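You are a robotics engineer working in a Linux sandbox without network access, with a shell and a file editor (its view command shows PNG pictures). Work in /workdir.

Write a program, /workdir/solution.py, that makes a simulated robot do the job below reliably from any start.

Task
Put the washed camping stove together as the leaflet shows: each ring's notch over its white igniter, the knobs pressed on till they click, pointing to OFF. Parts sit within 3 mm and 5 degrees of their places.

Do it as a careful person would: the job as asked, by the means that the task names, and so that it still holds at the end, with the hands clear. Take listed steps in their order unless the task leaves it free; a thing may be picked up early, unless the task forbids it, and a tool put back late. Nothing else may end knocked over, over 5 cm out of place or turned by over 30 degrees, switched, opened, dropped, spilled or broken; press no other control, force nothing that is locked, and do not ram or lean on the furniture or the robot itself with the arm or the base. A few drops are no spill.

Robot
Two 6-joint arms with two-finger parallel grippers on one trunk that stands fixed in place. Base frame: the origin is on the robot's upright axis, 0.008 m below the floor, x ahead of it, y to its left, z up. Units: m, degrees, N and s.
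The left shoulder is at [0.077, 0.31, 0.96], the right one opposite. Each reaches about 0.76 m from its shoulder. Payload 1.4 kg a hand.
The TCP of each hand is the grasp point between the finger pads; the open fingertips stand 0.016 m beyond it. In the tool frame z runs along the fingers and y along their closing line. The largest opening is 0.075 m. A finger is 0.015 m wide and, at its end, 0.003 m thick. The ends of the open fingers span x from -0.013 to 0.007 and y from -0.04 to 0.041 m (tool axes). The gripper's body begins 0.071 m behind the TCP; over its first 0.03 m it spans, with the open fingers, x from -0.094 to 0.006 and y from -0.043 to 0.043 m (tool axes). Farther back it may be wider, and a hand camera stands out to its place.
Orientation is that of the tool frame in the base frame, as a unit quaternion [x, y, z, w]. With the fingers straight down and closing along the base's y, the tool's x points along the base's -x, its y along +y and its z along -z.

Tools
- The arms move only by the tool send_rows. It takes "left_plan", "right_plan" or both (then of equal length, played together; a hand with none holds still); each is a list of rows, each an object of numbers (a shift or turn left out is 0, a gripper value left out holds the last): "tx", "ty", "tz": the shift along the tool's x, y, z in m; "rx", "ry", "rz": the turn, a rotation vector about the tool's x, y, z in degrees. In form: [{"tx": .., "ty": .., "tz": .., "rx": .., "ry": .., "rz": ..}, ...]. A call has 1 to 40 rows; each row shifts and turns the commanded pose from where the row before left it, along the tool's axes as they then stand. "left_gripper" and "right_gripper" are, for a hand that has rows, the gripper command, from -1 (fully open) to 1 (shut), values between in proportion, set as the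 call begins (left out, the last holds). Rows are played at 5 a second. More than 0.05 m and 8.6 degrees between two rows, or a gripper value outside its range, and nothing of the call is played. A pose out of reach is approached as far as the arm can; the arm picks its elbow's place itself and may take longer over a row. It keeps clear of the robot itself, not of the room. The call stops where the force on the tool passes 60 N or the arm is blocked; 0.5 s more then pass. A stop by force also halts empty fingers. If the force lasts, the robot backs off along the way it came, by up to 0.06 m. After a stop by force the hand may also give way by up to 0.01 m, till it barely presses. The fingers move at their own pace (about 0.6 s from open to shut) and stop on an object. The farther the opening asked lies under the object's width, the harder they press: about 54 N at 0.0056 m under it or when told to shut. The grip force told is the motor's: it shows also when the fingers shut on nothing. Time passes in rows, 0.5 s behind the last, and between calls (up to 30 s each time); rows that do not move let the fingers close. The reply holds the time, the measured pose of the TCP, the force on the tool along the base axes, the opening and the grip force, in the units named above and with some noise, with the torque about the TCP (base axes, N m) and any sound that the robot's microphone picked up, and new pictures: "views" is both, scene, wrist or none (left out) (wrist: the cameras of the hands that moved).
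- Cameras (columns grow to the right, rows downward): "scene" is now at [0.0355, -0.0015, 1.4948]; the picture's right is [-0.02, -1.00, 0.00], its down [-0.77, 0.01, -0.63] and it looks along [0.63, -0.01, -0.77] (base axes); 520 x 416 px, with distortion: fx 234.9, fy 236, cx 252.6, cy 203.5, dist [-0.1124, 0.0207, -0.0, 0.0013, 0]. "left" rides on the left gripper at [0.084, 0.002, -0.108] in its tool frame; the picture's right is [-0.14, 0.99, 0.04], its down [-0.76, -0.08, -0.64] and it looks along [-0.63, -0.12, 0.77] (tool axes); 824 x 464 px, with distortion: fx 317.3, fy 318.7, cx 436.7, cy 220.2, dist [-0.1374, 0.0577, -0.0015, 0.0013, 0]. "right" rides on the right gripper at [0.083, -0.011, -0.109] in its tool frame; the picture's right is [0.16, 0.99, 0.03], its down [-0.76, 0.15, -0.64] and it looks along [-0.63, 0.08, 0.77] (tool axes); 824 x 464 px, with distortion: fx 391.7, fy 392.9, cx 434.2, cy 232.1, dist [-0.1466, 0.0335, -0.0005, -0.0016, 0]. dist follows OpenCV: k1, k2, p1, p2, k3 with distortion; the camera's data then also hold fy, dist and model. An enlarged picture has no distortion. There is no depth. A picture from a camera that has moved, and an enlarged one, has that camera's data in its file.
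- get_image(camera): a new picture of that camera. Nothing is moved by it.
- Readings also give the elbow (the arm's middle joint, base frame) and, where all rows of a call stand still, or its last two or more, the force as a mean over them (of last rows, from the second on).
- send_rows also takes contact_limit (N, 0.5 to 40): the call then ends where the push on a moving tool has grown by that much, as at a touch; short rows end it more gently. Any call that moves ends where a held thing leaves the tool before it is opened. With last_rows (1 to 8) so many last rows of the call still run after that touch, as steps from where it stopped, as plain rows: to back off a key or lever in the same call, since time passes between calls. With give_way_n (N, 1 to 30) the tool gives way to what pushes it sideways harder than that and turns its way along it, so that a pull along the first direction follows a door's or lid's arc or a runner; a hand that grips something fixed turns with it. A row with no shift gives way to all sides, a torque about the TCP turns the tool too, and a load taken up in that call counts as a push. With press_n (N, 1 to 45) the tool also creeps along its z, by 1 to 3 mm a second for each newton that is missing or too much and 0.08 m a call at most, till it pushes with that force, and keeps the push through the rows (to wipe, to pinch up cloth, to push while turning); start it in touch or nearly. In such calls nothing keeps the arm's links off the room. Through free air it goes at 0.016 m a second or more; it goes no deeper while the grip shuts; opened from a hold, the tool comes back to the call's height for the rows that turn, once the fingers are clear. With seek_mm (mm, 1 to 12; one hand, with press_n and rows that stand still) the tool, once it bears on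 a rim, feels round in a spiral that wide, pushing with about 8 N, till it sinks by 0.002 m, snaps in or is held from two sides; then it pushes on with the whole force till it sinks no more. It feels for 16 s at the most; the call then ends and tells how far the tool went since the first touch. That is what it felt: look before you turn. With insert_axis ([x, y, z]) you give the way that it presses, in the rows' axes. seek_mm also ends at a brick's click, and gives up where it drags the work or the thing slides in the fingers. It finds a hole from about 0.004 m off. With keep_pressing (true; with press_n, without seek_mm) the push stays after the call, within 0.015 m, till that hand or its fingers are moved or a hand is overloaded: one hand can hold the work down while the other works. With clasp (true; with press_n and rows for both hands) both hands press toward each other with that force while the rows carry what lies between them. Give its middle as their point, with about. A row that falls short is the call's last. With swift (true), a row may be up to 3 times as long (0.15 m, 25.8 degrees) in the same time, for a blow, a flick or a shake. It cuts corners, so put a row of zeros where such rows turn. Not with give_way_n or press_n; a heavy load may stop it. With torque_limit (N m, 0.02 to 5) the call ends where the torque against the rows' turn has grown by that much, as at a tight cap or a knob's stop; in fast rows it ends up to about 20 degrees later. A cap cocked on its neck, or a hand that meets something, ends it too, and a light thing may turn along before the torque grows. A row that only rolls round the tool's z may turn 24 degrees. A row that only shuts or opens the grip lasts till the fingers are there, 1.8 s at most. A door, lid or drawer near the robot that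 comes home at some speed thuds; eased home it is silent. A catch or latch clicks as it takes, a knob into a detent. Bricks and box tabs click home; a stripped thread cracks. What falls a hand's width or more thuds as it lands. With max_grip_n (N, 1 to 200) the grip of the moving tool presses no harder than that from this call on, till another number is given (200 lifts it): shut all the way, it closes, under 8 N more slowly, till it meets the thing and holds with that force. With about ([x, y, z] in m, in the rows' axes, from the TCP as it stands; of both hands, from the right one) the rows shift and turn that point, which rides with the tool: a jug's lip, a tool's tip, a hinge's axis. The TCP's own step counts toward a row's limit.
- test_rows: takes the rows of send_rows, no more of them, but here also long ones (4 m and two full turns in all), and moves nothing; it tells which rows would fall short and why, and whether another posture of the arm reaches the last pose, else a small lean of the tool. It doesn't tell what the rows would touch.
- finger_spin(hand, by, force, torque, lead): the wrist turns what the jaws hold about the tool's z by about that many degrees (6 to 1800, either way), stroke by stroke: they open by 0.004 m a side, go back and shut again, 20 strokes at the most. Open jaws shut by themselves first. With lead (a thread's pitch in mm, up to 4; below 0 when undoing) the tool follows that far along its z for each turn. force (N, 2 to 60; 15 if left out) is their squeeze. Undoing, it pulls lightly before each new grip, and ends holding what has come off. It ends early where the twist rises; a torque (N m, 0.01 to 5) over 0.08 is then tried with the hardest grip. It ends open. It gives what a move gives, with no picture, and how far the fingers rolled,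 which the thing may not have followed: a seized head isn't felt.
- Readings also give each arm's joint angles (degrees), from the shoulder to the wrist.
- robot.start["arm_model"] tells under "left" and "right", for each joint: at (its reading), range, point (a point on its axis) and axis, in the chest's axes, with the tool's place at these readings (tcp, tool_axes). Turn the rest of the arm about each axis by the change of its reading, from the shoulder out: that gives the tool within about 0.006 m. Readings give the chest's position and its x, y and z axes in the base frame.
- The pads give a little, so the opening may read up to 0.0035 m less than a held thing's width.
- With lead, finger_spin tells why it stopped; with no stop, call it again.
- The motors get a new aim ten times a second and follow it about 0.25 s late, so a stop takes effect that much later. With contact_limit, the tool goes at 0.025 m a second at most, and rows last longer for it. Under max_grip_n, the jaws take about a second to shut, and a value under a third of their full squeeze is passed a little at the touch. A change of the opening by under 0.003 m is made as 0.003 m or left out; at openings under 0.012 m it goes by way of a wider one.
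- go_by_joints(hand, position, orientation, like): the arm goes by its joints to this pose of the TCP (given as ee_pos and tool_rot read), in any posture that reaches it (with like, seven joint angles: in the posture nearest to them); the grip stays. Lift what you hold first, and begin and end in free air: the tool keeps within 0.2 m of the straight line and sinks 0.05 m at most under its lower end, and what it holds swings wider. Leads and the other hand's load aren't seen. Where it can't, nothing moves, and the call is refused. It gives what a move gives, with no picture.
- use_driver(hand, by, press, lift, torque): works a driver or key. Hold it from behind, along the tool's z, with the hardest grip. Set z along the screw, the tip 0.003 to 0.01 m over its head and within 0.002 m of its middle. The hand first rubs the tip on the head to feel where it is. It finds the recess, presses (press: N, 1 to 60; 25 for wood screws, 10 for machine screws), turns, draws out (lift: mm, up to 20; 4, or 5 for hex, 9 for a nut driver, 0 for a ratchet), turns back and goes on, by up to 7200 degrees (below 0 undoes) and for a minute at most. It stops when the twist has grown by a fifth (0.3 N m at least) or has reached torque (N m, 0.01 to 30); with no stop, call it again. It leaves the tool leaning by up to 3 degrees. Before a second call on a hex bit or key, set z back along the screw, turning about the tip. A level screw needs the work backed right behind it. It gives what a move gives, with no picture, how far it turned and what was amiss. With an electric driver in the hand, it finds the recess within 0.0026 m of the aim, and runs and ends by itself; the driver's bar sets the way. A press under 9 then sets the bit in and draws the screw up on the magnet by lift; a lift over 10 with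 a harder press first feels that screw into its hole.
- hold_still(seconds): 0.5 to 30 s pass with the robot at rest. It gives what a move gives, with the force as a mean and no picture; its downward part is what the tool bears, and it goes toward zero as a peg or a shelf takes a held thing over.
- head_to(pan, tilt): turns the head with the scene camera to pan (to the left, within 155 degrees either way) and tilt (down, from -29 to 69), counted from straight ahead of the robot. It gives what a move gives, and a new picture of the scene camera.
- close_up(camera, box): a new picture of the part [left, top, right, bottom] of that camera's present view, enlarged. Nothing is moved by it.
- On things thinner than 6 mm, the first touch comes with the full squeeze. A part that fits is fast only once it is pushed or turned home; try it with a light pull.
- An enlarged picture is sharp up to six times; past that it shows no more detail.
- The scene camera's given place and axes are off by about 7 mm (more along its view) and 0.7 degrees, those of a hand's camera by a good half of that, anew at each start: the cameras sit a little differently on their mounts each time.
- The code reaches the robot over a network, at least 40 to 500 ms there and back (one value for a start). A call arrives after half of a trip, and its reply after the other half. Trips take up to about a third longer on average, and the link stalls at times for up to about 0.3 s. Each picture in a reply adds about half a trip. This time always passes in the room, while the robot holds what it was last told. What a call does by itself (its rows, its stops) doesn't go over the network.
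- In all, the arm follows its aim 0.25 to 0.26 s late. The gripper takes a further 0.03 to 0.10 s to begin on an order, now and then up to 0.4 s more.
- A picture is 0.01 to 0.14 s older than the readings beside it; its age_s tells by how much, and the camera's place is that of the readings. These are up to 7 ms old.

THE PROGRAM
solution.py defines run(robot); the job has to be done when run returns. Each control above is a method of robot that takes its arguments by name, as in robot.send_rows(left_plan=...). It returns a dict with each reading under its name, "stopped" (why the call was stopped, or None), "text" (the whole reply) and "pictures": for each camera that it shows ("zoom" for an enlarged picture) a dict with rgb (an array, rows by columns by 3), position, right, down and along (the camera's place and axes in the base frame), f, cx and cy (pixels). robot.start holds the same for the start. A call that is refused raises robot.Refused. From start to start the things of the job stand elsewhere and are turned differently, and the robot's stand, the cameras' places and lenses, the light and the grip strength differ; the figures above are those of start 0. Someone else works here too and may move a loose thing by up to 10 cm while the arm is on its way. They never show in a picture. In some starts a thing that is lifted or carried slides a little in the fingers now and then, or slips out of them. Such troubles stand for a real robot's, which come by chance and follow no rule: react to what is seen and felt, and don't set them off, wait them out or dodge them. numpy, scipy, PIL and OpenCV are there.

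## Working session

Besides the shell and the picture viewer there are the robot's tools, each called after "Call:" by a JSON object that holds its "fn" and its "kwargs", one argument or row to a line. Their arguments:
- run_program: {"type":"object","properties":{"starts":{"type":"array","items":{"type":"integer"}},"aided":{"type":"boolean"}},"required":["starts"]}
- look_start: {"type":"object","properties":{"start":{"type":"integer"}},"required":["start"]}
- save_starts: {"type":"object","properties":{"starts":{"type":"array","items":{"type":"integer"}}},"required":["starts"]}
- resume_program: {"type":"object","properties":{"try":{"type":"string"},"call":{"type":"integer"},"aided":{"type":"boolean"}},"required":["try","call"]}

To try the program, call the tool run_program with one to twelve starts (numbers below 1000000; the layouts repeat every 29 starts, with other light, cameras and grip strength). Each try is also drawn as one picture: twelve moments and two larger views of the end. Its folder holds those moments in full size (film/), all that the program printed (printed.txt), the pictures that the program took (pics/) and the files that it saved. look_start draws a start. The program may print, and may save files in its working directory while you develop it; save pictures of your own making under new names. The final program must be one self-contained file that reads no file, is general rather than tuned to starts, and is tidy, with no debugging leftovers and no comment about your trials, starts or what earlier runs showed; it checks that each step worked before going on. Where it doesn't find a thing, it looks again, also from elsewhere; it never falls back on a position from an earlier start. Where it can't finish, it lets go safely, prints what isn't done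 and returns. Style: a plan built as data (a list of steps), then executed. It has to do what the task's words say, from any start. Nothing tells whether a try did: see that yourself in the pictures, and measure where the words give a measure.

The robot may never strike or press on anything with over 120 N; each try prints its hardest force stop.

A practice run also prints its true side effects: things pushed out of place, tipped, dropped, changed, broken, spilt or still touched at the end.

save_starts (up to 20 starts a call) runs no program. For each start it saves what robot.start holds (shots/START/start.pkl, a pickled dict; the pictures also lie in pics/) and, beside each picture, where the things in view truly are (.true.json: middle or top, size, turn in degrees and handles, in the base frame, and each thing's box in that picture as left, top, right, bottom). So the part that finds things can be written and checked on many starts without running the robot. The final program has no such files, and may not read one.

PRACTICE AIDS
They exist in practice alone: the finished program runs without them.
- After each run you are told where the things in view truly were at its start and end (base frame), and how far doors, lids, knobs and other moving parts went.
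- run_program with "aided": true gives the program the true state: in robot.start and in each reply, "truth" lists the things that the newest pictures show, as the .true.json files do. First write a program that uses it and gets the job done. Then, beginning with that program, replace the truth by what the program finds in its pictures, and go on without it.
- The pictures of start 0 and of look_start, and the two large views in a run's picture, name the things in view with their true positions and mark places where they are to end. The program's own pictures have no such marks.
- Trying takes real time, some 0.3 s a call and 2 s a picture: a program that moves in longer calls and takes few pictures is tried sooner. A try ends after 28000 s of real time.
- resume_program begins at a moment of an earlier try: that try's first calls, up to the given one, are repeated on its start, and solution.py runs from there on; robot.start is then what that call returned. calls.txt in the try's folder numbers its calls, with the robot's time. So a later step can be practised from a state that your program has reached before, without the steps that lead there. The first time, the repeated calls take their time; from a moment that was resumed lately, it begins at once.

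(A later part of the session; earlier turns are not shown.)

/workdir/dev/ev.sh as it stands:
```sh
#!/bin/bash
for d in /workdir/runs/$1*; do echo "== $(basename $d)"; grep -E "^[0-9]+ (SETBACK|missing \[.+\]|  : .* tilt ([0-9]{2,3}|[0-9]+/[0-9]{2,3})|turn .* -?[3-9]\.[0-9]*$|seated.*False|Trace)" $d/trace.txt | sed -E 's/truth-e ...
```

Call:
{"fn": "run_program", "kwargs": {
  "starts": [206,208,209,215,216,218,220,222,224,226,228,230],
  "aided": true
}}

```text
start 206: the program ran to its end; ended at 1149 s after 796 calls; force stops 0; side effects: none; picture: runs/062_start206/film.png
truly, at the start (base frame, m): medium burner ring middle [0.496, 0.155, 0.744], turned -15.0 degrees; medium burner cap middle [0.449, 0.216, 0.737], turned 50.0 degrees; pan support middle [0.458, 0.541, 0.755], turned -141.0 degrees; small burner ring middle [0.67, -0.283, 0.744], turned 129.0 degrees; small burner cap middle [0.514, 0.049, 0.737], turned -139.0 degrees; pan support middle [0.658, 0.594, 0.755], turned -80.0 degrees; large burner ring middle [0.535, -0.145, 0.744], turned -57.0 degrees; large burner cap middle [0.494, -0.033, 0.737], turned -71.0 degrees; pan support middle [0.738, -0.108, 0.755], turned 65.0 degrees; stove knob middle [0.442, 0.322, 0.744], turned -29.0 degrees; stove knob middle [0.628, -0.219, 0.744], turned 53.0 degrees; stove knob middle [0.46, 0.062, 0.744], turned 136.0 degrees
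truly, at the end (base frame, m): medium burner ring middle [0.649, 0.375, 0.801], turned -81.0 degrees; medium burner cap middle [0.648, 0.375, 0.814], turned 14.0 degrees; pan support middle [0.673, 0.213, 0.81], turned -172.0 degrees; small burner ring middle [0.674, 0.214, 0.801], turned -82.0 degrees; small burner cap middle [0.674, 0.214, 0.814], turned -127.0 degrees; pan support middle [0.65, 0.375, 0.81], turned -82.0 degrees; large burner ring middle [0.697, 0.052, 0.801], turned -83.0 degrees; large burner cap middle [0.697, 0.053, 0.814], turned -76.0 degrees; pan support middle [0.785, -0.086, 0.755], turned 72.0 degrees; stove knob middle [0.442, 0.322, 0.744], turned -29.0 degrees; stove knob middle [0.488, -0.014, 0.744], turned 180.0 degrees; stove knob middle [0.458, 0.063, 0.744], turned 136.0 degrees
Not done: set the pan supports into the wells; press the knobs on, pointing to OFF
cpu 108

start 208: the program ran to its end; ended at 1481 s after 1084 calls; force stops 0; side effects: none; picture: runs/062_start208/film.png
truly, at the start (base frame, m): medium burner ring middle [0.535, -0.291, 0.754], turned 179.0 degrees; medium burner cap middle [0.352, 0.496, 0.746], turned -176.0 degrees; pan support middle [0.5, 0.655, 0.764], turned 12.0 degrees; small burner ring middle [0.405, 0.064, 0.754], turned -39.0 degrees; small burner cap middle [0.41, -0.002, 0.746], turned 77.0 degrees; pan support middle [0.663, 0.691, 0.764], turned -166.0 degrees; large burner ring middle [0.462, -0.155, 0.754], turned 1.0 degrees; large burner cap middle [0.411, 0.179, 0.746], turned 142.0 degrees; pan support middle [0.709, -0.172, 0.764], turned -6.0 degrees; stove knob middle [0.514, 0.525, 0.754], turned -23.0 degrees; stove knob middle [0.368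, 0.391, 0.754], turned -2.0 degrees; stove knob middle [0.446, -0.067, 0.754], turned -168.0 degrees; camping stove middle [0.596, 0.221, 0.781], turned -76.0 degrees
truly, at the end (base frame, m): medium burner ring middle [0.58, 0.389, 0.812], turned -76.0 degrees; medium burner cap middle [0.579, 0.389, 0.825], turned 108.0 degrees; pan support middle [0.579, 0.388, 0.821], turned 14.0 degrees; small burner ring middle [0.621, 0.226, 0.812], turned -76.0 degrees; small burner cap middle [0.62, 0.227, 0.825], turned 76.0 degrees; pan support middle [0.621, 0.227, 0.821], turned -166.0 degrees; large burner ring middle [0.661, 0.064, 0.812], turned -77.0 degrees; large burner cap middle [0.66, 0.063, 0.825], turned 83.0 degrees; pan support middle [0.66, 0.065, 0.821], turned 14.0 degrees; stove knob middle [0.454, 0.358, 0.819], turned -77.0 degrees; stove knob middle [0.495, 0.196, 0.819], turned -77.0 degrees; stove knob middle [0.535, 0.033, 0.819], turned -77.0 degrees
The stove is put together.
cpu 125

start 209: the program ran to its end; ended at 1087 s after 889 calls; force stops 0; side effects: none; picture: runs/062_start209/film.png
truly, at the start (base frame, m): medium burner ring middle [0.499, -0.262, 0.744], turned -81.0 degrees; medium burner cap middle [0.425, -0.378, 0.736], turned -94.0 degrees; pan support middle [0.524, 0.483, 0.754], turned -157.0 degrees; small burner ring middle [0.41, -0.138, 0.744], turned 130.0 degrees; small burner cap middle [0.39, 0.023, 0.736], turned 71.0 degrees; pan support middle [0.784, 0.384, 0.754], turned -102.0 degrees; large burner ring middle [0.395, -0.295, 0.744], turned 0.0 degrees; large burner cap middle [0.431, 0.27, 0.736], turned -15.0 degrees; pan support middle [0.744, -0.294, 0.754],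 turned 8.0 degrees; stove knob middle [0.438, 0.334, 0.744], turned -29.0 degrees; stove knob middle [0.453, 0.197, 0.744], turned -163.0 degrees; stove knob middle [0.335, -0.398, 0.744], turned 133.0 degrees; camping stove middle [0.62, 0.063, 0.77], turned -100.0 degrees
truly, at the end (base frame, m): medium burner ring middle [0.67, 0.218, 0.8], turned -100.0 degrees; medium burner cap middle [0.67, 0.217, 0.812], turned 46.0 degrees; pan support middle [0.671, 0.218, 0.808], turned 170.0 degrees; small burner ring middle [0.644, 0.058, 0.8], turned -100.0 degrees; small burner cap middle [0.644, 0.058, 0.812], turned 152.0 degrees; pan support middle [0.643, 0.06, 0.808], turned -100.0 degrees; large burner ring middle [0.616, -0.101, 0.8], turned -100.0 degrees; large burner cap middle [0.616, -0.101, 0.812], turned 169.0 degrees; pan support middle [0.616, -0.1, 0.808], turned -10.0 degrees; stove knob middle [0.548, 0.239, 0.806], turned -100.0 degrees; stove knob middle [0.52, 0.08, 0.806], turned -100.0 degrees; stove knob middle [0.493, -0.079, 0.806], turned -100.0 degrees
The stove is put together.
cpu 79

start 215: the program ran to its end; ended at 845 s after 725 calls; force stops 0; side effects: none; picture: runs/062_start215/film.png
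truly, at the start (base frame, m): medium burner ring middle [0.352, -0.06, 0.75], turned -8.0 degrees; medium burner cap middle [0.395, 0.139, 0.742], turned 39.0 degrees; pan support middle [0.486, 0.449, 0.761], turned -4.0 degrees; small burner ring middle [0.379, -0.204, 0.75], turned 74.0 degrees; small burner cap middle [0.353, -0.149, 0.742], turned -112.0 degrees; pan support middle [0.723, 0.455, 0.761], turned 91.0 degrees; large burner ring middle [0.431, -0.374, 0.75], turned 111.0 degrees; large burner cap middle [0.369, 0.044, 0.742], turned -83.0 degrees; pan support middle [0.585, -0.272, 0.761], turned -107.0 degrees; stove knob middle [0.607, 0.39, 0.75], turned -101.0 degrees; stove knob middle [0.325, 0.199, 0.75], turned 141.0 degrees; stove knob middle [0.43, -0.255, 0.75], turned 129.0 degrees; camping stove middle [0.579, 0.076, 0.777], turned -93.0 degrees
truly, at the end (base frame, m): medium burner ring middle [0.613, 0.242, 0.808], turned -93.0 degrees; medium burner cap middle [0.612, 0.242, 0.821], turned 36.0 degrees; pan support middle [0.604, 0.074, 0.817], turned -3.0 degrees; small burner ring middle [0.603, 0.075, 0.808], turned -93.0 degrees; small burner cap middle [0.602, 0.075, 0.821], turned -85.0 degrees; pan support middle [0.613, 0.242, 0.817], turned 87.0 degrees; large burner ring middle [0.594, -0.093, 0.808], turned -93.0 degrees; large burner cap middle [0.593, -0.093, 0.821], turned -56.0 degrees; pan support middle [0.594, -0.093, 0.817], turned -93.0 degrees; stove knob middle [0.483, 0.249, 0.815], turned -93.0 degrees; stove knob middle [0.474, 0.082, 0.815], turned -93.0 degrees; stove knob middle [0.465, -0.085, 0.815], turned -93.0 degrees
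The stove is put together.
cpu 70

start 216: the program ran to its end; ended at 872 s after 749 calls; force stops 0; side effects: none; picture: runs/062_start216/film.png
truly, at the start (base frame, m): medium burner ring middle [0.369, -0.491, 0.758], turned 129.0 degrees; medium burner cap middle [0.385, -0.012, 0.75], turned -85.0 degrees; pan support middle [0.499, 0.402, 0.768], turned -15.0 degrees; small burner ring middle [0.45, 0.285, 0.758], turned -32.0 degrees; small burner cap middle [0.343, -0.152, 0.75], turned 154.0 degrees; pan support middle [0.771, 0.398, 0.768], turned -76.0 degrees; large burner ring middle [0.417, -0.318, 0.758], turned -119.0 degrees; large burner cap middle [0.437, 0.206, 0.75], turned -108.0 degrees; pan support middle [0.623, -0.319, 0.768], turned -129.0 degrees; stove knob middle [0.476, -0.384, 0.758], turned 173.0 degrees; stove knob middle [0.411, 0.056, 0.758], turned -156.0 degrees; stove knob middle [0.357, -0.249, 0.758], turned -84.0 degrees; camping stove middle [0.605, 0.036, 0.784], turned -95.0 degrees
truly, at the end (base frame, m): medium burner ring middle [0.645, 0.195, 0.814], turned -96.0 degrees; medium burner cap middle [0.645, 0.195, 0.827], turned -91.0 degrees; pan support middle [0.63, 0.034, 0.822], turned -95.0 degrees; small burner ring middle [0.629, 0.034, 0.814], turned -95.0 degrees; small burner cap middle [0.629, 0.033, 0.827], turned -152.0 degrees; pan support middle [0.644, 0.195, 0.822], turned -95.0 degrees; large burner ring middle [0.613, -0.128, 0.814], turned -96.0 degrees; large burner cap middle [0.612, -0.128, 0.827], turned -113.0 degrees; pan support middle [0.614, -0.128, 0.822], turned -95.0 degrees; stove knob middle [0.489, -0.115, 0.821], turned -95.0 degrees; stove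 knob middle [0.52, 0.207, 0.821], turned -95.0 degrees; stove knob middle [0.504, 0.046, 0.821], turned -96.0 degrees
The stove is put together.
cpu 76

start 218: the program ran to its end; ended at 1195 s after 730 calls; force stops 0; side effects: none; picture: runs/062_start218/film.png
truly, at the start (base frame, m): medium burner ring middle [0.355, -0.284, 0.743], turned 77.0 degrees; medium burner cap middle [0.395, 0.226, 0.736], turned -172.0 degrees; pan support middle [0.463, 0.535, 0.753], turned 117.0 degrees; small burner ring middle [0.421, -0.394, 0.743], turned 123.0 degrees; small burner cap middle [0.339, -0.074, 0.736], turned -86.0 degrees; pan support middle [0.675, 0.499, 0.753], turned -21.0 degrees; large burner ring middle [0.417, 0.296, 0.743], turned -96.0 degrees; large burner cap middle [0.377, 0.044, 0.736], turned -114.0 degrees; pan support middle [0.611, -0.231, 0.753], turned 174.0 degrees; stove knob middle [0.405, 0.146, 0.743], turned -26.0 degrees; stove knob middle [0.326, -0.157, 0.743], turned -132.0 degrees; stove knob middle [0.355, -0.019, 0.743], turned -75.0 degrees; camping stove middle [0.581, 0.112, 0.769], turned -95.0 degrees
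truly, at the end (base frame, m): medium burner ring middle [0.619, 0.268, 0.798], turned -94.0 degrees; medium burner cap middle [0.619, 0.268, 0.811], turned 138.0 degrees; pan support middle [0.62, 0.267, 0.807], turned 85.0 degrees; small burner ring middle [0.604, 0.11, 0.798], turned -95.0 degrees; small burner cap middle [0.604, 0.109, 0.811], turned -15.0 degrees; pan support middle [0.605, 0.11, 0.807], turned -5.0 degrees; large burner ring middle [0.589, -0.049, 0.798], turned -95.0 degrees; large burner cap middle [0.588, -0.049, 0.811], turned -135.0 degrees; pan support middle [0.59, -0.048, 0.807], turned 175.0 degrees; stove knob middle [0.497, 0.279, 0.805], turned -95.0 degrees; stove knob middle [0.467, -0.037, 0.805], turned -96.0 degrees; stove knob middle [0.482, 0.121, 0.805], turned -95.0 degrees
The stove is put together.
cpu 65

start 220: the program ran to its end; ended at 1128 s after 854 calls; force stops 0; side effects: none; picture: runs/062_start220/film.png
truly, at the start (base frame, m): medium burner ring middle [0.6, -0.283, 0.761], turned -89.0 degrees; medium burner cap middle [0.442, -0.065, 0.754], turned -120.0 degrees; pan support middle [0.398, 0.511, 0.77], turned -39.0 degrees; small burner ring middle [0.373, 0.352, 0.761], turned 95.0 degrees; small burner cap middle [0.544, -0.199, 0.754], turned -28.0 degrees; pan support middle [0.689, 0.501, 0.77], turned 15.0 degrees; large burner ring middle [0.419, 0.026, 0.761], turned -158.0 degrees; large burner cap middle [0.405, 0.263, 0.754], turned 24.0 degrees; pan support middle [0.761, -0.16, 0.77], turned 59.0 degrees; stove knob middle [0.45, -0.319, 0.761], turned 143.0 degrees; stove knob middle [0.419, 0.1, 0.761], turned -65.0 degrees; stove knob middle [0.405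, 0.165, 0.761], turned -102.0 degrees; camping stove middle [0.596, 0.157, 0.784], turned -84.0 degrees
truly, at the end (base frame, m): medium burner ring middle [0.603, 0.303, 0.811], turned -84.0 degrees; medium burner cap middle [0.603, 0.303, 0.822], turned -99.0 degrees; pan support middle [0.603, 0.304, 0.819], turned -84.0 degrees; small burner ring middle [0.617, 0.159, 0.811], turned -84.0 degrees; small burner cap middle [0.617, 0.159, 0.822], turned 22.0 degrees; pan support middle [0.618, 0.158, 0.819], turned 6.0 degrees; large burner ring middle [0.632, 0.014, 0.811], turned -83.0 degrees; large burner cap middle [0.633, 0.014, 0.822], turned -59.0 degrees; pan support middle [0.632, 0.014, 0.819], turned 96.0 degrees; stove knob middle [0.52, 0.003, 0.817], turned -84.0 degrees; stove knob middle [0.505, 0.147, 0.817], turned -84.0 degrees; stove knob middle [0.491, 0.292, 0.817], turned -84.0 degrees
The stove is put together.
cpu 75

start 222: the program ran to its end; ended at 803 s after 728 calls; force stops 0; side effects: none; picture: runs/062_start222/film.png
truly, at the start (base frame, m): medium burner ring middle [0.399, -0.139, 0.761], turned 172.0 degrees; medium burner cap middle [0.371, 0.257, 0.754], turned 107.0 degrees; pan support middle [0.464, 0.495, 0.771], turned 174.0 degrees; small burner ring middle [0.421, -0.334, 0.761], turned -93.0 degrees; small burner cap middle [0.411, -0.267, 0.754], turned 152.0 degrees; pan support middle [0.692, 0.445, 0.771], turned 164.0 degrees; large burner ring middle [0.344, -0.431, 0.761], turned 3.0 degrees; large burner cap middle [0.39, 0.134, 0.754], turned 36.0 degrees; pan support middle [0.54, -0.347, 0.771], turned -168.0 degrees; stove knob middle [0.54, 0.344, 0.761], turned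 51.0 degrees; stove knob middle [0.391, 0.013, 0.761], turned -133.0 degrees; stove knob middle [0.469, -0.472, 0.761], turned -16.0 degrees
truly, at the end (base frame, m): medium burner ring middle [0.617, 0.211, 0.815], turned -92.0 degrees; medium burner cap middle [0.617, 0.211, 0.827], turned 46.0 degrees; pan support middle [0.617, 0.212, 0.823], turned 178.0 degrees; small burner ring middle [0.611, 0.057, 0.815], turned -91.0 degrees; small burner cap middle [0.61, 0.056, 0.827], turned -164.0 degrees; pan support middle [0.61, 0.057, 0.823], turned 178.0 degrees; large burner ring middle [0.606, -0.098, 0.815], turned -91.0 degrees; large burner cap middle [0.606, -0.098, 0.827], turned 19.0 degrees; pan support middle [0.604, -0.098, 0.823], turned 178.0 degrees; stove knob middle [0.497, 0.217, 0.821], turned -92.0 degrees; stove knob middle [0.491, 0.062, 0.821], turned -92.0 degrees; stove knob middle [0.485, -0.093, 0.821], turned -92.0 degrees
The stove is put together.
cpu 75

start 224: the program ran to its end; ended at 1210 s after 1046 calls; force stops 0; side effects: none; picture: runs/062_start224/film.png
truly, at the start (base frame, m): medium burner ring middle [0.546, -0.283, 0.746], turned -63.0 degrees; medium burner cap middle [0.488, 0.142, 0.738], turned 80.0 degrees; pan support middle [0.589, 0.425, 0.756], turned 106.0 degrees; small burner ring middle [0.46, -0.36, 0.746], turned 149.0 degrees; small burner cap middle [0.493, -0.209, 0.738], turned 11.0 degrees; pan support middle [0.802, 0.351, 0.756], turned 1.0 degrees; large burner ring middle [0.495, 0.267, 0.746], turned 143.0 degrees; large burner cap middle [0.468, -0.034, 0.738], turned -96.0 degrees; pan support middle [0.707, -0.465, 0.756], turned 0.0 degrees;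 stove knob middle [0.513, 0.079, 0.746], turned 114.0 degrees; stove knob middle [0.678, -0.332, 0.746], turned 102.0 degrees; stove knob middle [0.503, -0.103, 0.746], turned 155.0 degrees
truly, at the end (base frame, m): medium burner ring middle [0.701, 0.181, 0.803], turned -94.0 degrees; medium burner cap middle [0.702, 0.181, 0.815], turned 104.0 degrees; pan support middle [0.702, 0.18, 0.811], turned 84.0 degrees; small burner ring middle [0.684, 0.018, 0.803], turned -97.0 degrees; small burner cap middle [0.684, 0.018, 0.815], turned 24.0 degrees; pan support middle [0.684, 0.02, 0.811], turned -6.0 degrees; large burner ring middle [0.666, -0.143, 0.803], turned -96.0 degrees; large burner cap middle [0.665, -0.142, 0.815], turned -57.0 degrees; pan support middle [0.666, -0.143, 0.811], turned -6.0 degrees; stove knob middle [0.575, 0.194, 0.809], turned -96.0 degrees; stove knob middle [0.541, -0.13, 0.809], turned -96.0 degrees; stove knob middle [0.558, 0.032, 0.809], turned -96.0 degrees
The stove is put together.
cpu 101

start 226: the program ran to its end; ended at 1058 s after 790 calls; force stops 0; side effects: none; picture: runs/062_start226/film.png
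truly, at the start (base frame, m): medium burner ring middle [0.304, -0.355, 0.758], turned 155.0 degrees; medium burner cap middle [0.398, -0.032, 0.752], turned 25.0 degrees; pan support middle [0.471, 0.325, 0.767], turned 18.0 degrees; small burner ring middle [0.331, -0.173, 0.758], turned -131.0 degrees; small burner cap middle [0.383, -0.319, 0.752], turned -173.0 degrees; pan support middle [0.71, 0.239, 0.767], turned -73.0 degrees; large burner ring middle [0.552, -0.381, 0.758], turned -114.0 degrees; large burner cap middle [0.392, 0.114, 0.752], turned 60.0 degrees; pan support middle [0.669, -0.412, 0.767], turned -16.0 degrees; stove knob middle [0.392, 0.227, 0.758], turned -4.0 degrees; stove knob middle [0.553, 0.183, 0.758], turned -110.0 degrees; stove knob middle [0.373, -0.423, 0.758], turned -164.0 degrees; camping stove middle [0.575, -0.081, 0.781], turned -99.0 degrees
truly, at the end (base frame, m): medium burner cap middle [0.619, 0.06, 0.82], turned 2.0 degrees; pan support middle [0.596, -0.085, 0.816], turned -9.0 degrees; small burner ring middle [0.596, -0.085, 0.809], turned -100.0 degrees; small burner cap middle [0.596, -0.085, 0.82], turned 148.0 degrees; pan support middle [0.618, 0.058, 0.816], turned -99.0 degrees; large burner ring middle [0.573, -0.227, 0.809], turned -99.0 degrees; large burner cap middle [0.573, -0.227, 0.82], turned 21.0 degrees; pan support middle [0.573, -0.227, 0.816], turned -9.0 degrees; stove knob middle [0.508, 0.077, 0.814], turned -99.0 degrees; stove knob middle [0.485, -0.066, 0.814], turned -99.0 degrees; stove knob middle [0.462, -0.21, 0.814], turned -99.0 degrees
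The stove is put together.
cpu 79

start 228: the program ran to its end; ended at 883 s after 725 calls; force stops 0; side effects: none; picture: runs/062_start228/film.png
truly, at the start (base frame, m): medium burner ring middle [0.304, 0.278, 0.751], turned 107.0 degrees; medium burner cap middle [0.371, -0.15, 0.744], turned 135.0 degrees; pan support middle [0.385, 0.615, 0.761], turned 179.0 degrees; small burner ring middle [0.347, -0.003, 0.751], turned 39.0 degrees; small burner cap middle [0.3, 0.374, 0.744], turned -79.0 degrees; pan support middle [0.639, 0.578, 0.761], turned 98.0 degrees; large burner ring middle [0.439, -0.302, 0.751], turned 88.0 degrees; large burner cap middle [0.328, 0.081, 0.744], turned -45.0 degrees; pan support middle [0.648, -0.144, 0.761], turned -27.0 degrees; stove knob middle [0.298, 0.434, 0.751], turned 113.0 degrees; stove knob middle [0.319, -0.109, 0.751], turned 71.0 degrees; stove knob middle [0.457, -0.081, 0.751], turned 104.0 degrees; camping stove middle [0.529, 0.23, 0.776], turned -86.0 degrees
truly, at the end (base frame, m): medium burner ring middle [0.542, 0.39, 0.806], turned -86.0 degrees; medium burner cap middle [0.543, 0.391, 0.818], turned -161.0 degrees; pan support middle [0.541, 0.389, 0.814], turned -176.0 degrees; small burner ring middle [0.552, 0.231, 0.806], turned -86.0 degrees; small burner cap middle [0.552, 0.232, 0.818], turned 165.0 degrees; pan support middle [0.553, 0.231, 0.814], turned 94.0 degrees; large burner ring middle [0.564, 0.073, 0.806], turned -86.0 degrees; large burner cap middle [0.565, 0.073, 0.818], turned -101.0 degrees; pan support middle [0.565, 0.074, 0.814], turned 4.0 degrees; stove knob middle [0.419, 0.382, 0.812], turned -86.0 degrees; stove knob middle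 [0.441, 0.065, 0.812], turned -86.0 degrees; stove knob middle [0.43, 0.223, 0.812], turned -86.0 degrees
The stove is put together.
cpu 78

start 230: the program ran to its end; ended at 1211 s after 886 calls; force stops 0; side effects: none; picture: runs/062_start230/film.png
truly, at the start (base frame, m): medium burner ring middle [0.35, -0.303, 0.748], turned 166.0 degrees; medium burner cap middle [0.361, 0.129, 0.741], turned -45.0 degrees; pan support middle [0.521, 0.48, 0.759], turned -1.0 degrees; small burner ring middle [0.313, -0.395, 0.748], turned -106.0 degrees; small burner cap middle [0.6, -0.355, 0.741], turned 27.0 degrees; pan support middle [0.689, 0.311, 0.759], turned -38.0 degrees; large burner ring middle [0.323, -0.208, 0.748], turned -157.0 degrees; large burner cap middle [0.402, 0.204, 0.741], turned -104.0 degrees; pan support middle [0.638, -0.47, 0.759], turned 174.0 degrees; stove knob middle [0.515, 0.304, 0.748], turned 63.0 degrees; stove knob middle [0.33, -0.067, 0.748], turned -180.0 degrees; stove knob middle [0.507, -0.35, 0.748], turned 21.0 degrees; camping stove middle [0.557, -0.039, 0.774], turned -102.0 degrees
truly, at the end (base frame, m): medium burner ring middle [0.616, 0.115, 0.805], turned -103.0 degrees; medium burner cap middle [0.617, 0.115, 0.818], turned 32.0 degrees; pan support middle [0.615, 0.115, 0.813], turned -12.0 degrees; small burner ring middle [0.581, -0.045, 0.805], turned -102.0 degrees; small burner cap middle [0.581, -0.044, 0.818], turned 60.0 degrees; pan support middle [0.581, -0.046, 0.813], turned -12.0 degrees; large burner ring middle [0.545, -0.204, 0.805], turned -101.0 degrees; large burner cap middle [0.545, -0.203, 0.818], turned -162.0 degrees; pan support middle [0.546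, -0.205, 0.813], turned 168.0 degrees; stove knob middle [0.492, 0.142, 0.812], turned -102.0 degrees; stove knob middle [0.457, -0.018, 0.812], turned -102.0 degrees; stove knob middle [0.422, -0.177, 0.812], turned -102.0 degrees
The stove is put together.
cpu 85
```

```bash
cd /workdir && dev/ev.sh 062 130 16
```

```text
== 062_start206
614 the fingers have not closed squarely on the support
637 the fingers have not closed squarely on the support
673 the fingers have not closed squarely on the support
746 the support can't be brought to its place
751 the support can't be brought to its place
756 the support can't be brought to its place
== 062_start208
113 the large ring is not where it was
174 the left arm : the held thing left the tool
189 : medium ring [0.4 0.1 0.76] [ 0.4 0.4 -1.5] tilt 43/42.4
525 the large cap has slid too far in the fingers
603 turn large ring -4.814
== 062_start209
291 the left arm : the held thing left the tool
== 062_start215
== 062_start216
87 the medium ring is not where it was
== 062_start218
== 062_start220
== 062_start222
69 the right arm : the held thing left the tool
== 062_start224
631 the support does not go into its place
894 the knob is not where it was
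940 the knob is not where it was
== 062_start226
408 the support is not where it was
== 062_start228
== 062_start230
354 turn large ring -5.063
```

```bash
cd /workdir && cat dev/sg.sh; grep -nE "SETBACK|leg " runs/062_start206/trace.txt | cut -c1-220 | tail -45
```

```text
#!/bin/bash
# sg.sh run from to [exclude regex] [width]
awk -v a=$2 -v b=$3 '$1>=a && $1<=b' /workdir/runs/$1/trace.txt | grep -vE "${4:-  [.:] |still|surprise|down|follow|missing \[\]}" | cut -c1-${5:-140}
246:142 leg medium ring 0 left lean 45 w 48.6 open 61 head 45 from [0.48 0.15] to [0.64 0.37] last True
338:202 leg large ring 2 left lean 55 w 57.0 open 69 head 45 from [ 0.53 -0.15] to [0.68 0.05] last True
424:254 leg small ring 1 right lean 34 w 40.1 open 52 head -135 from [ 0.67 -0.29] to [0.45 0.14] last False
467:284 leg small ring 1 left lean 40 w 40.1 open 52 head 90 from [0.46 0.14] to [0.66 0.21] last True
558:340 leg medium cap 0 left lean 34 w 52.8 open 65 head -0 from [0.44 0.21] to [0.64 0.37] last True
634:387 leg small cap 1 left lean 45 w 44.4 open 56 head -0 from [0.49 0.04] to [0.66 0.21] last True
762:468 leg large cap 2 left lean 50 w 61.3 open 73 head -0 from [ 0.49 -0.04] to [0.68 0.05] last True
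846:522 leg support 1 left lean 34 w 7.9 open 20 head -0 from [0.45 0.54] to [0.66 0.21] last True
927:563 leg support 0 left lean 45 w 7.9 open 20 head -0 from [0.65 0.59] to [0.64 0.37] last True
1002:603 leg support 2 right lean 65 w 7.9 open 34 head -0 from [ 0.76 -0.14] to [ 0.71 -0.15] last False
1017:614 SETBACK the fingers have not closed squarely on the support
1049:627 leg support 2 right lean 50 w 7.9 open 34 head -0 from [ 0.78 -0.13] to [0.68 0.05] last True
1063:637 SETBACK the fingers have not closed squarely on the support
1093:647 leg support 2 right lean 55 w 7.9 open 34 head -0 from [ 0.78 -0.12] to [0.69 0.05] last True
1124:673 SETBACK the fingers have not closed squarely on the support
1154:683 leg knob 2 right lean 34 w 12.7 open 25 head -90 from [ 0.63 -0.22] to [ 0.48 -0.02] last False
1199:714 leg support 2 right lean 60 w 7.9 open 34 head -0 from [ 0.8  -0.12] to [ 0.66 -0.17] last False
1222:733 SETBACK the fingers have not closed squarely on the support
1253:746 SETBACK the support can't be brought to its place
1277:751 SETBACK the support can't be brought to its place
1301:756 SETBACK the support can't be brought to its place
1325:761 SETBACK the support can't be brought to its place
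1349:766 SETBACK the support can't be brought to its place
1373:771 SETBACK the support can't be brought to its place
1397:776 SETBACK the support can't be brought to its place
1421:781 SETBACK the support can't be brought to its place
1445:786 SETBACK the support can't be brought to its place
1469:791 SETBACK the support can't be brought to its place
```

```bash
cd /workdir && sed -n 1002,1017p runs/062_start206/trace.txt | cut -c1-200; echo ...; sed -n 1049,1063p runs/062_start206/trace.txt | cut -c1-200;echo ...; sed -n 1093,1124p runs/062_start206/trace.txt | cut -c1-200; echo ...; sed -n 1199,1222p runs/062_start206/trace.txt | cut -c1-200
```

```text
603 leg support 2 right lean 65 w 7.9 open 34 head -0 from [ 0.76 -0.14] to [ 0.71 -0.15] last False
604   . R 36 lag (-0.6 0.5 -2.1 0.3 0.3 0.4) F [-2.  0. -2.] w 0.0335 {'right_gripper': 0.09541405732024644}  
605 stove R [sh 0.89 q 0.72 n 116] (0.0 0.5 -1.8 0.1 -0.1 -0.1)
606 spot support [sh 0.95 q 0.90 n 166] moved (-1.5 0.7 1.9 0.0 -0.1 -0.1) truth-est [-54.7  -9.9  -1.4] yaw -5.4 tilt 0/0.3
607   . R 8 lag (-0.4 -1.4 -4.7 0.1 0.2 -0.3) F [ 0. -0.  0.] w 0.0335   
608 spot support [sh 0.78 q 0.71 n 113] moved (0.4 -1.8 1.3 -0.1 0.2 -0.1) truth-est [-55.4  -8.2  -2.7] yaw -5.4 tilt 0/0.2
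609   . R 2 lag (-0.4 -3.3 -4.3 0.1 0.5 -0.4) F [0. 0. 1.] w 0.0335   
610   . R 1 lag (-0.5 -3.5 -5.0 0.0 0.5 -0.3) F [ 0. -0.  0.] w 0.0335   
611   . R 2 lag (0.6 -2.9 -3.5 0.1 0.3 -0.4) F [-1.  1.  1.] w 0.0335   
611 down (-1.1 -0.6 7.3 -0.0 0.2 -0.1) 0.003524
612   . R 1 lag (2.5 -3.6 -0.1 0.1 -0.1 -0.4) F [-4.  0.  2.] w 0.0335   
612 down (-1.7 -0.8 -3.6 -0.0 0.6 -0.1) 9.232e-05
613   . R 1 lag (2.3 -2.2 0.4 0.1 -0.4 -0.3) F [-2. -0.  1.] w 0.0335   
614   . R 1 lag (2.0 0.6 0.8 0.2 -0.4 -0.1) F [-3. -1.  1.] w 0 {'right_gripper': 1.0}  
614 width 0 0.007922
614 SETBACK the fingers have not closed squarely on the support
...
627 leg support 2 right lean 50 w 7.9 open 34 head -0 from [ 0.78 -0.13] to [0.68 0.05] last True
628   . R 37 lag (-2.1 2.5 -1.2 -0.2 0.1 0.5) F [-1. -0.  0.] w 0.0339 {'right_gripper': 0.09541405732024644}  
629 stove R [sh 0.83 q 0.62 n 110] (-1.2 -0.2 -0.3 0.1 0.0 0.0)
630 spot support [sh 0.94 q 0.86 n 126] moved (-1.4 1.0 1.2 0.2 -0.1 0.1) truth-est [-53.4 -11.8  -1.1] yaw -5.4 tilt 0/0.3
631   . R 8 lag (-1.0 -2.7 -3.3 0.2 0.4 -0.2) F [-3.  0. -0.] w 0.0339   
632 spot support [sh 0.95 q 0.87 n 146] moved (3.3 8.0 2.7 -0.1 -0.2 0.6) truth-est [-55.9 -20.2  -3.8] yaw -6.0 tilt 0/0.5
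633   . R 2 lag (-0.6 -2.4 -2.2 0.1 0.6 0.1) F [-1.  0.  1.] w 0.0339   
634   . R 1 lag (-0.7 -1.6 -1.8 -0.1 0.6 0.0) F [-3. -0.  0.] w 0.0339   
635   . R 2 lag (0.0 -1.2 -3.2 0.0 0.4 0.0) F [-1. -0.  0.] w 0.0339   
635 down (-0.8 -0.4 8.0 0.1 0.2 0.0) 0.0032
636   . R 2 lag (0.4 -0.7 -2.2 0.0 0.3 0.0) F [-0.  0.  0.] w 0.0339   
636 down (-0.4 -0.3 -1.1 0.1 0.3 0.0) 0.002164
637   . R 1 lag (1.0 2.0 0.0 0.6 -0.1 0.2) F [ 2. -2.  0.] w 0 {'right_gripper': 1.0}  
637 width 0 0.007922
637 SETBACK the fingers have not closed squarely on the support
...
647 leg support 2 right lean 55 w 7.9 open 34 head -0 from [ 0.78 -0.12] to [0.69 0.05] last True
648   . R 42 lag (-1.7 1.5 -2.5 -0.3 0.2 0.2) F [-2. -2. -2.] w 0.0339 {'right_gripper': 0.09541405732024644}  
649   . R 42 lag (-1.5 1.1 -2.6 -0.5 0.2 0.0) F [-1. -1. -0.] w 0.0339 {'right_gripper': 0.09541405732024644}  
650 stove R [sh 0.86 q 0.72 n 165] (0.5 0.5 -0.5 0.2 -0.1 0.2)
651   . R 8 lag (-0.2 0.3 -1.5 -0.3 -0.4 0.2) F [-1. -1.  1.] w 0.0339 {'right_gripper': 0.09541405732024644}  
652 stove R [sh 0.95 q 0.79 n 112] (-0.1 -0.2 -0.2 0.1 0.1 0.1)
653   . R 12 lag (-1.1 -1.8 2.2 -0.2 0.3 0.2) F [-1. -0. -0.] w 0.0339 {'right_gripper': 0.09541405732024644}  
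654 stove R [sh 0.86 q 0.64 n 115] (-0.5 0.8 -0.5 0.0 -0.1 -0.1)
655 spot support [sh 0.94 q 0.88 n 144] moved (2.4 -0.5 -2.0 -0.1 -0.0 -0.1) truth-est [-49.4 -10.3  -1.6] yaw -5.6 tilt 0/0.3
656   . R 9 lag (2.5 -4.2 -1.9 0.1 0.1 0.0) F [-2. -0. -1.] w 0.0339   
657 spot support [sh 0.94 q 0.83 n 138] moved (1.9 4.4 1.2 -0.0 -0.1 0.3) truth-est [-50.8 -14.8  -2.9] yaw -5.9 tilt 0/0.4
658   . R 2 lag (0.8 -4.4 -2.9 0.1 0.7 0.1) F [-3. -1.  1.] w 0.0339   
659   . R 1 lag (-0.9 -4.9 -3.4 -0.0 0.9 0.1) F [0. 1. 0.] w 0.0339   
660   . R 1 lag (0.3 -4.1 0.5 -0.1 0.1 0.1) F [ 4.  1. -0.] w 0.0339   
661   . R 1 lag (1.4 -2.2 4.5 -0.1 -0.3 0.3) F [ 3. -0.  0.] w 0.0339   
662   . R 1 lag (2.5 -1.3 9.0 -0.2 -0.8 0.1) F [-3. -1.  0.] w 0.0339   
663   . R 1 lag (1.2 -1.2 7.3 -0.3 -0.7 0.0) F [-1. -1.  0.] w 0.0339   
664   . R 1 lag (0.9 0.9 5.3 -0.1 -0.6 0.1) F [ 4.  0. -1.] w 0.0339   
665   . R 1 lag (0.1 1.4 1.3 0.0 -0.1 0.2) F [ 2.  1. -0.] w 0.0339   
666   . R 2 lag (-1.8 0.7 -6.7 -0.0 0.7 0.2) F [2. 0. 2.] w 0.0339   
666 down (2.2 0.7 20.4 -0.1 -1.3 -0.1) 0.006708
667   . R 2 lag (-1.4 0.8 -4.6 0.0 0.5 0.2) F [ 2.  1. -1.] w 0.0339   
667 down (-0.5 0.3 8.2 -0.2 -1.1 -0.1) 0.004608
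668   . R 2 lag (0.2 -0.2 -2.0 0.1 -0.1 0.1) F [-1. -0.  0.] w 0.0339   
668 down (-1.7 0.6 -2.6 -0.2 -0.5 -0.1) 0.002044
669   . R 1 lag (-0.4 -0.6 -2.2 -0.0 0.7 0.2) F [-2.  0. -1.] w 0.0339   
670   . R 1 lag (-0.1 -2.2 -3.4 0.1 0.7 0.2) F [-6. -0.  1.] w 0.0339   
671   . R 1 lag (-1.2 -2.2 -3.7 -0.1 0.7 0.2) F [ 2.  2. -1.] w 0.0339   
672   . R 1 lag (-1.6 -2.2 -2.2 -0.4 0.6 0.2) F [ 1.  0. -0.] w 0.0339   
673   . R 1 lag (2.4 1.4 2.2 0.2 -0.8 0.1) F [-2. -0. -1.] w 0 {'right_gripper': 1.0}  
673 width 0 0.007922
673 SETBACK the fingers have not closed squarely on the support
...
714 leg support 2 right lean 60 w 7.9 open 34 head -0 from [ 0.8  -0.12] to [ 0.66 -0.17] last False
715   . R 14 lag (0.8 -2.5 -0.8 -0.3 0.5 -0.7) F [-2. -2.  0.] w 0.0335 {'right_gripper': 0.09541405732024644}  
716 stove R [sh 0.85 q 0.65 n 111] (0.6 1.4 -0.3 0.1 -0.0 0.2)
717   . R 7 lag (-4.6 -1.7 -6.0 0.3 0.8 0.0) F [ 1. -0.  0.] w 0.0335 {'right_gripper': 0.09541405732024644}  
719   . R 8 lag (-1.1 -0.1 -0.5 -0.3 0.3 0.1) F [-2. -1. -0.] w 0.0335 {'right_gripper': 0.09541405732024644}  
720 stove R [sh 0.91 q 0.69 n 120] (0.4 -0.1 -0.5 -0.0 -0.1 -0.1)
721 spot support [sh 0.92 q 0.87 n 142] moved (1.7 0.3 -1.3 -0.1 0.0 -0.0) truth-est [-47.4  -9.4  -1.5] yaw -5.1 tilt 0/0.3
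722   . R 9 lag (3.1 -4.8 -1.3 0.3 -0.3 -0.1) F [-2.  1.  1.] w 0.0335   
723 spot support [sh 0.95 q 0.86 n 133] moved (2.0 2.9 1.4 0.1 -0.2 0.3) truth-est [-49.1 -12.4  -2.9] yaw -5.4 tilt 0/0.5
724   . R 2 lag (0.6 -2.5 -3.2 0.1 0.4 0.1) F [-3.  0.  0.] w 0.0335   
725   . R 1 lag (-1.1 -1.2 -3.5 -0.1 0.3 0.0) F [-6.  0.  1.] w 0.0335   
726   . R 1 lag (-1.1 0.3 0.0 -0.2 -0.1 -0.0) F [ 6.  1. -2.] w 0.0335   
727   . R 1 lag (-0.0 -0.2 5.2 -0.1 -0.5 -0.1) F [ 0. -0. -1.] w 0.0335   
728   . R 1 lag (0.6 1.1 5.6 0.0 -0.6 -0.1) F [ 2.  0. -1.] w 0.0335   
729   . R 2 lag (-0.7 0.7 -5.2 -0.0 0.2 -0.1) F [ 3. -0. -1.] w 0.0335   
729 down (1.5 0.4 18.7 -0.0 -0.8 -0.0) 0.005195
730   . R 2 lag (-2.1 0.0 -5.0 -0.0 0.5 -0.1) F [ 0. -0.  0.] w 0.0335   
730 down (1.6 0.7 8.4 -0.1 -1.1 -0.1) 0.004995
731   . R 2 lag (-1.8 0.2 -5.7 -0.1 0.5 0.0) F [ 1. -1. -1.] w 0.0335   
731 down (-0.5 0.4 0.8 0.0 -1.0 -0.1) 0.005723
732   . R 1 lag (-1.8 1.4 -2.1 -0.2 0.6 0.2) F [-8. -0.  1.] w 0.0335   
733   . R 1 lag (0.3 3.5 0.7 0.4 -0.2 0.1) F [-1. -1.  0.] w 0 {'right_gripper': 1.0}  
733 width 0 0.007922
733 SETBACK the fingers have not closed squarely on the support
```

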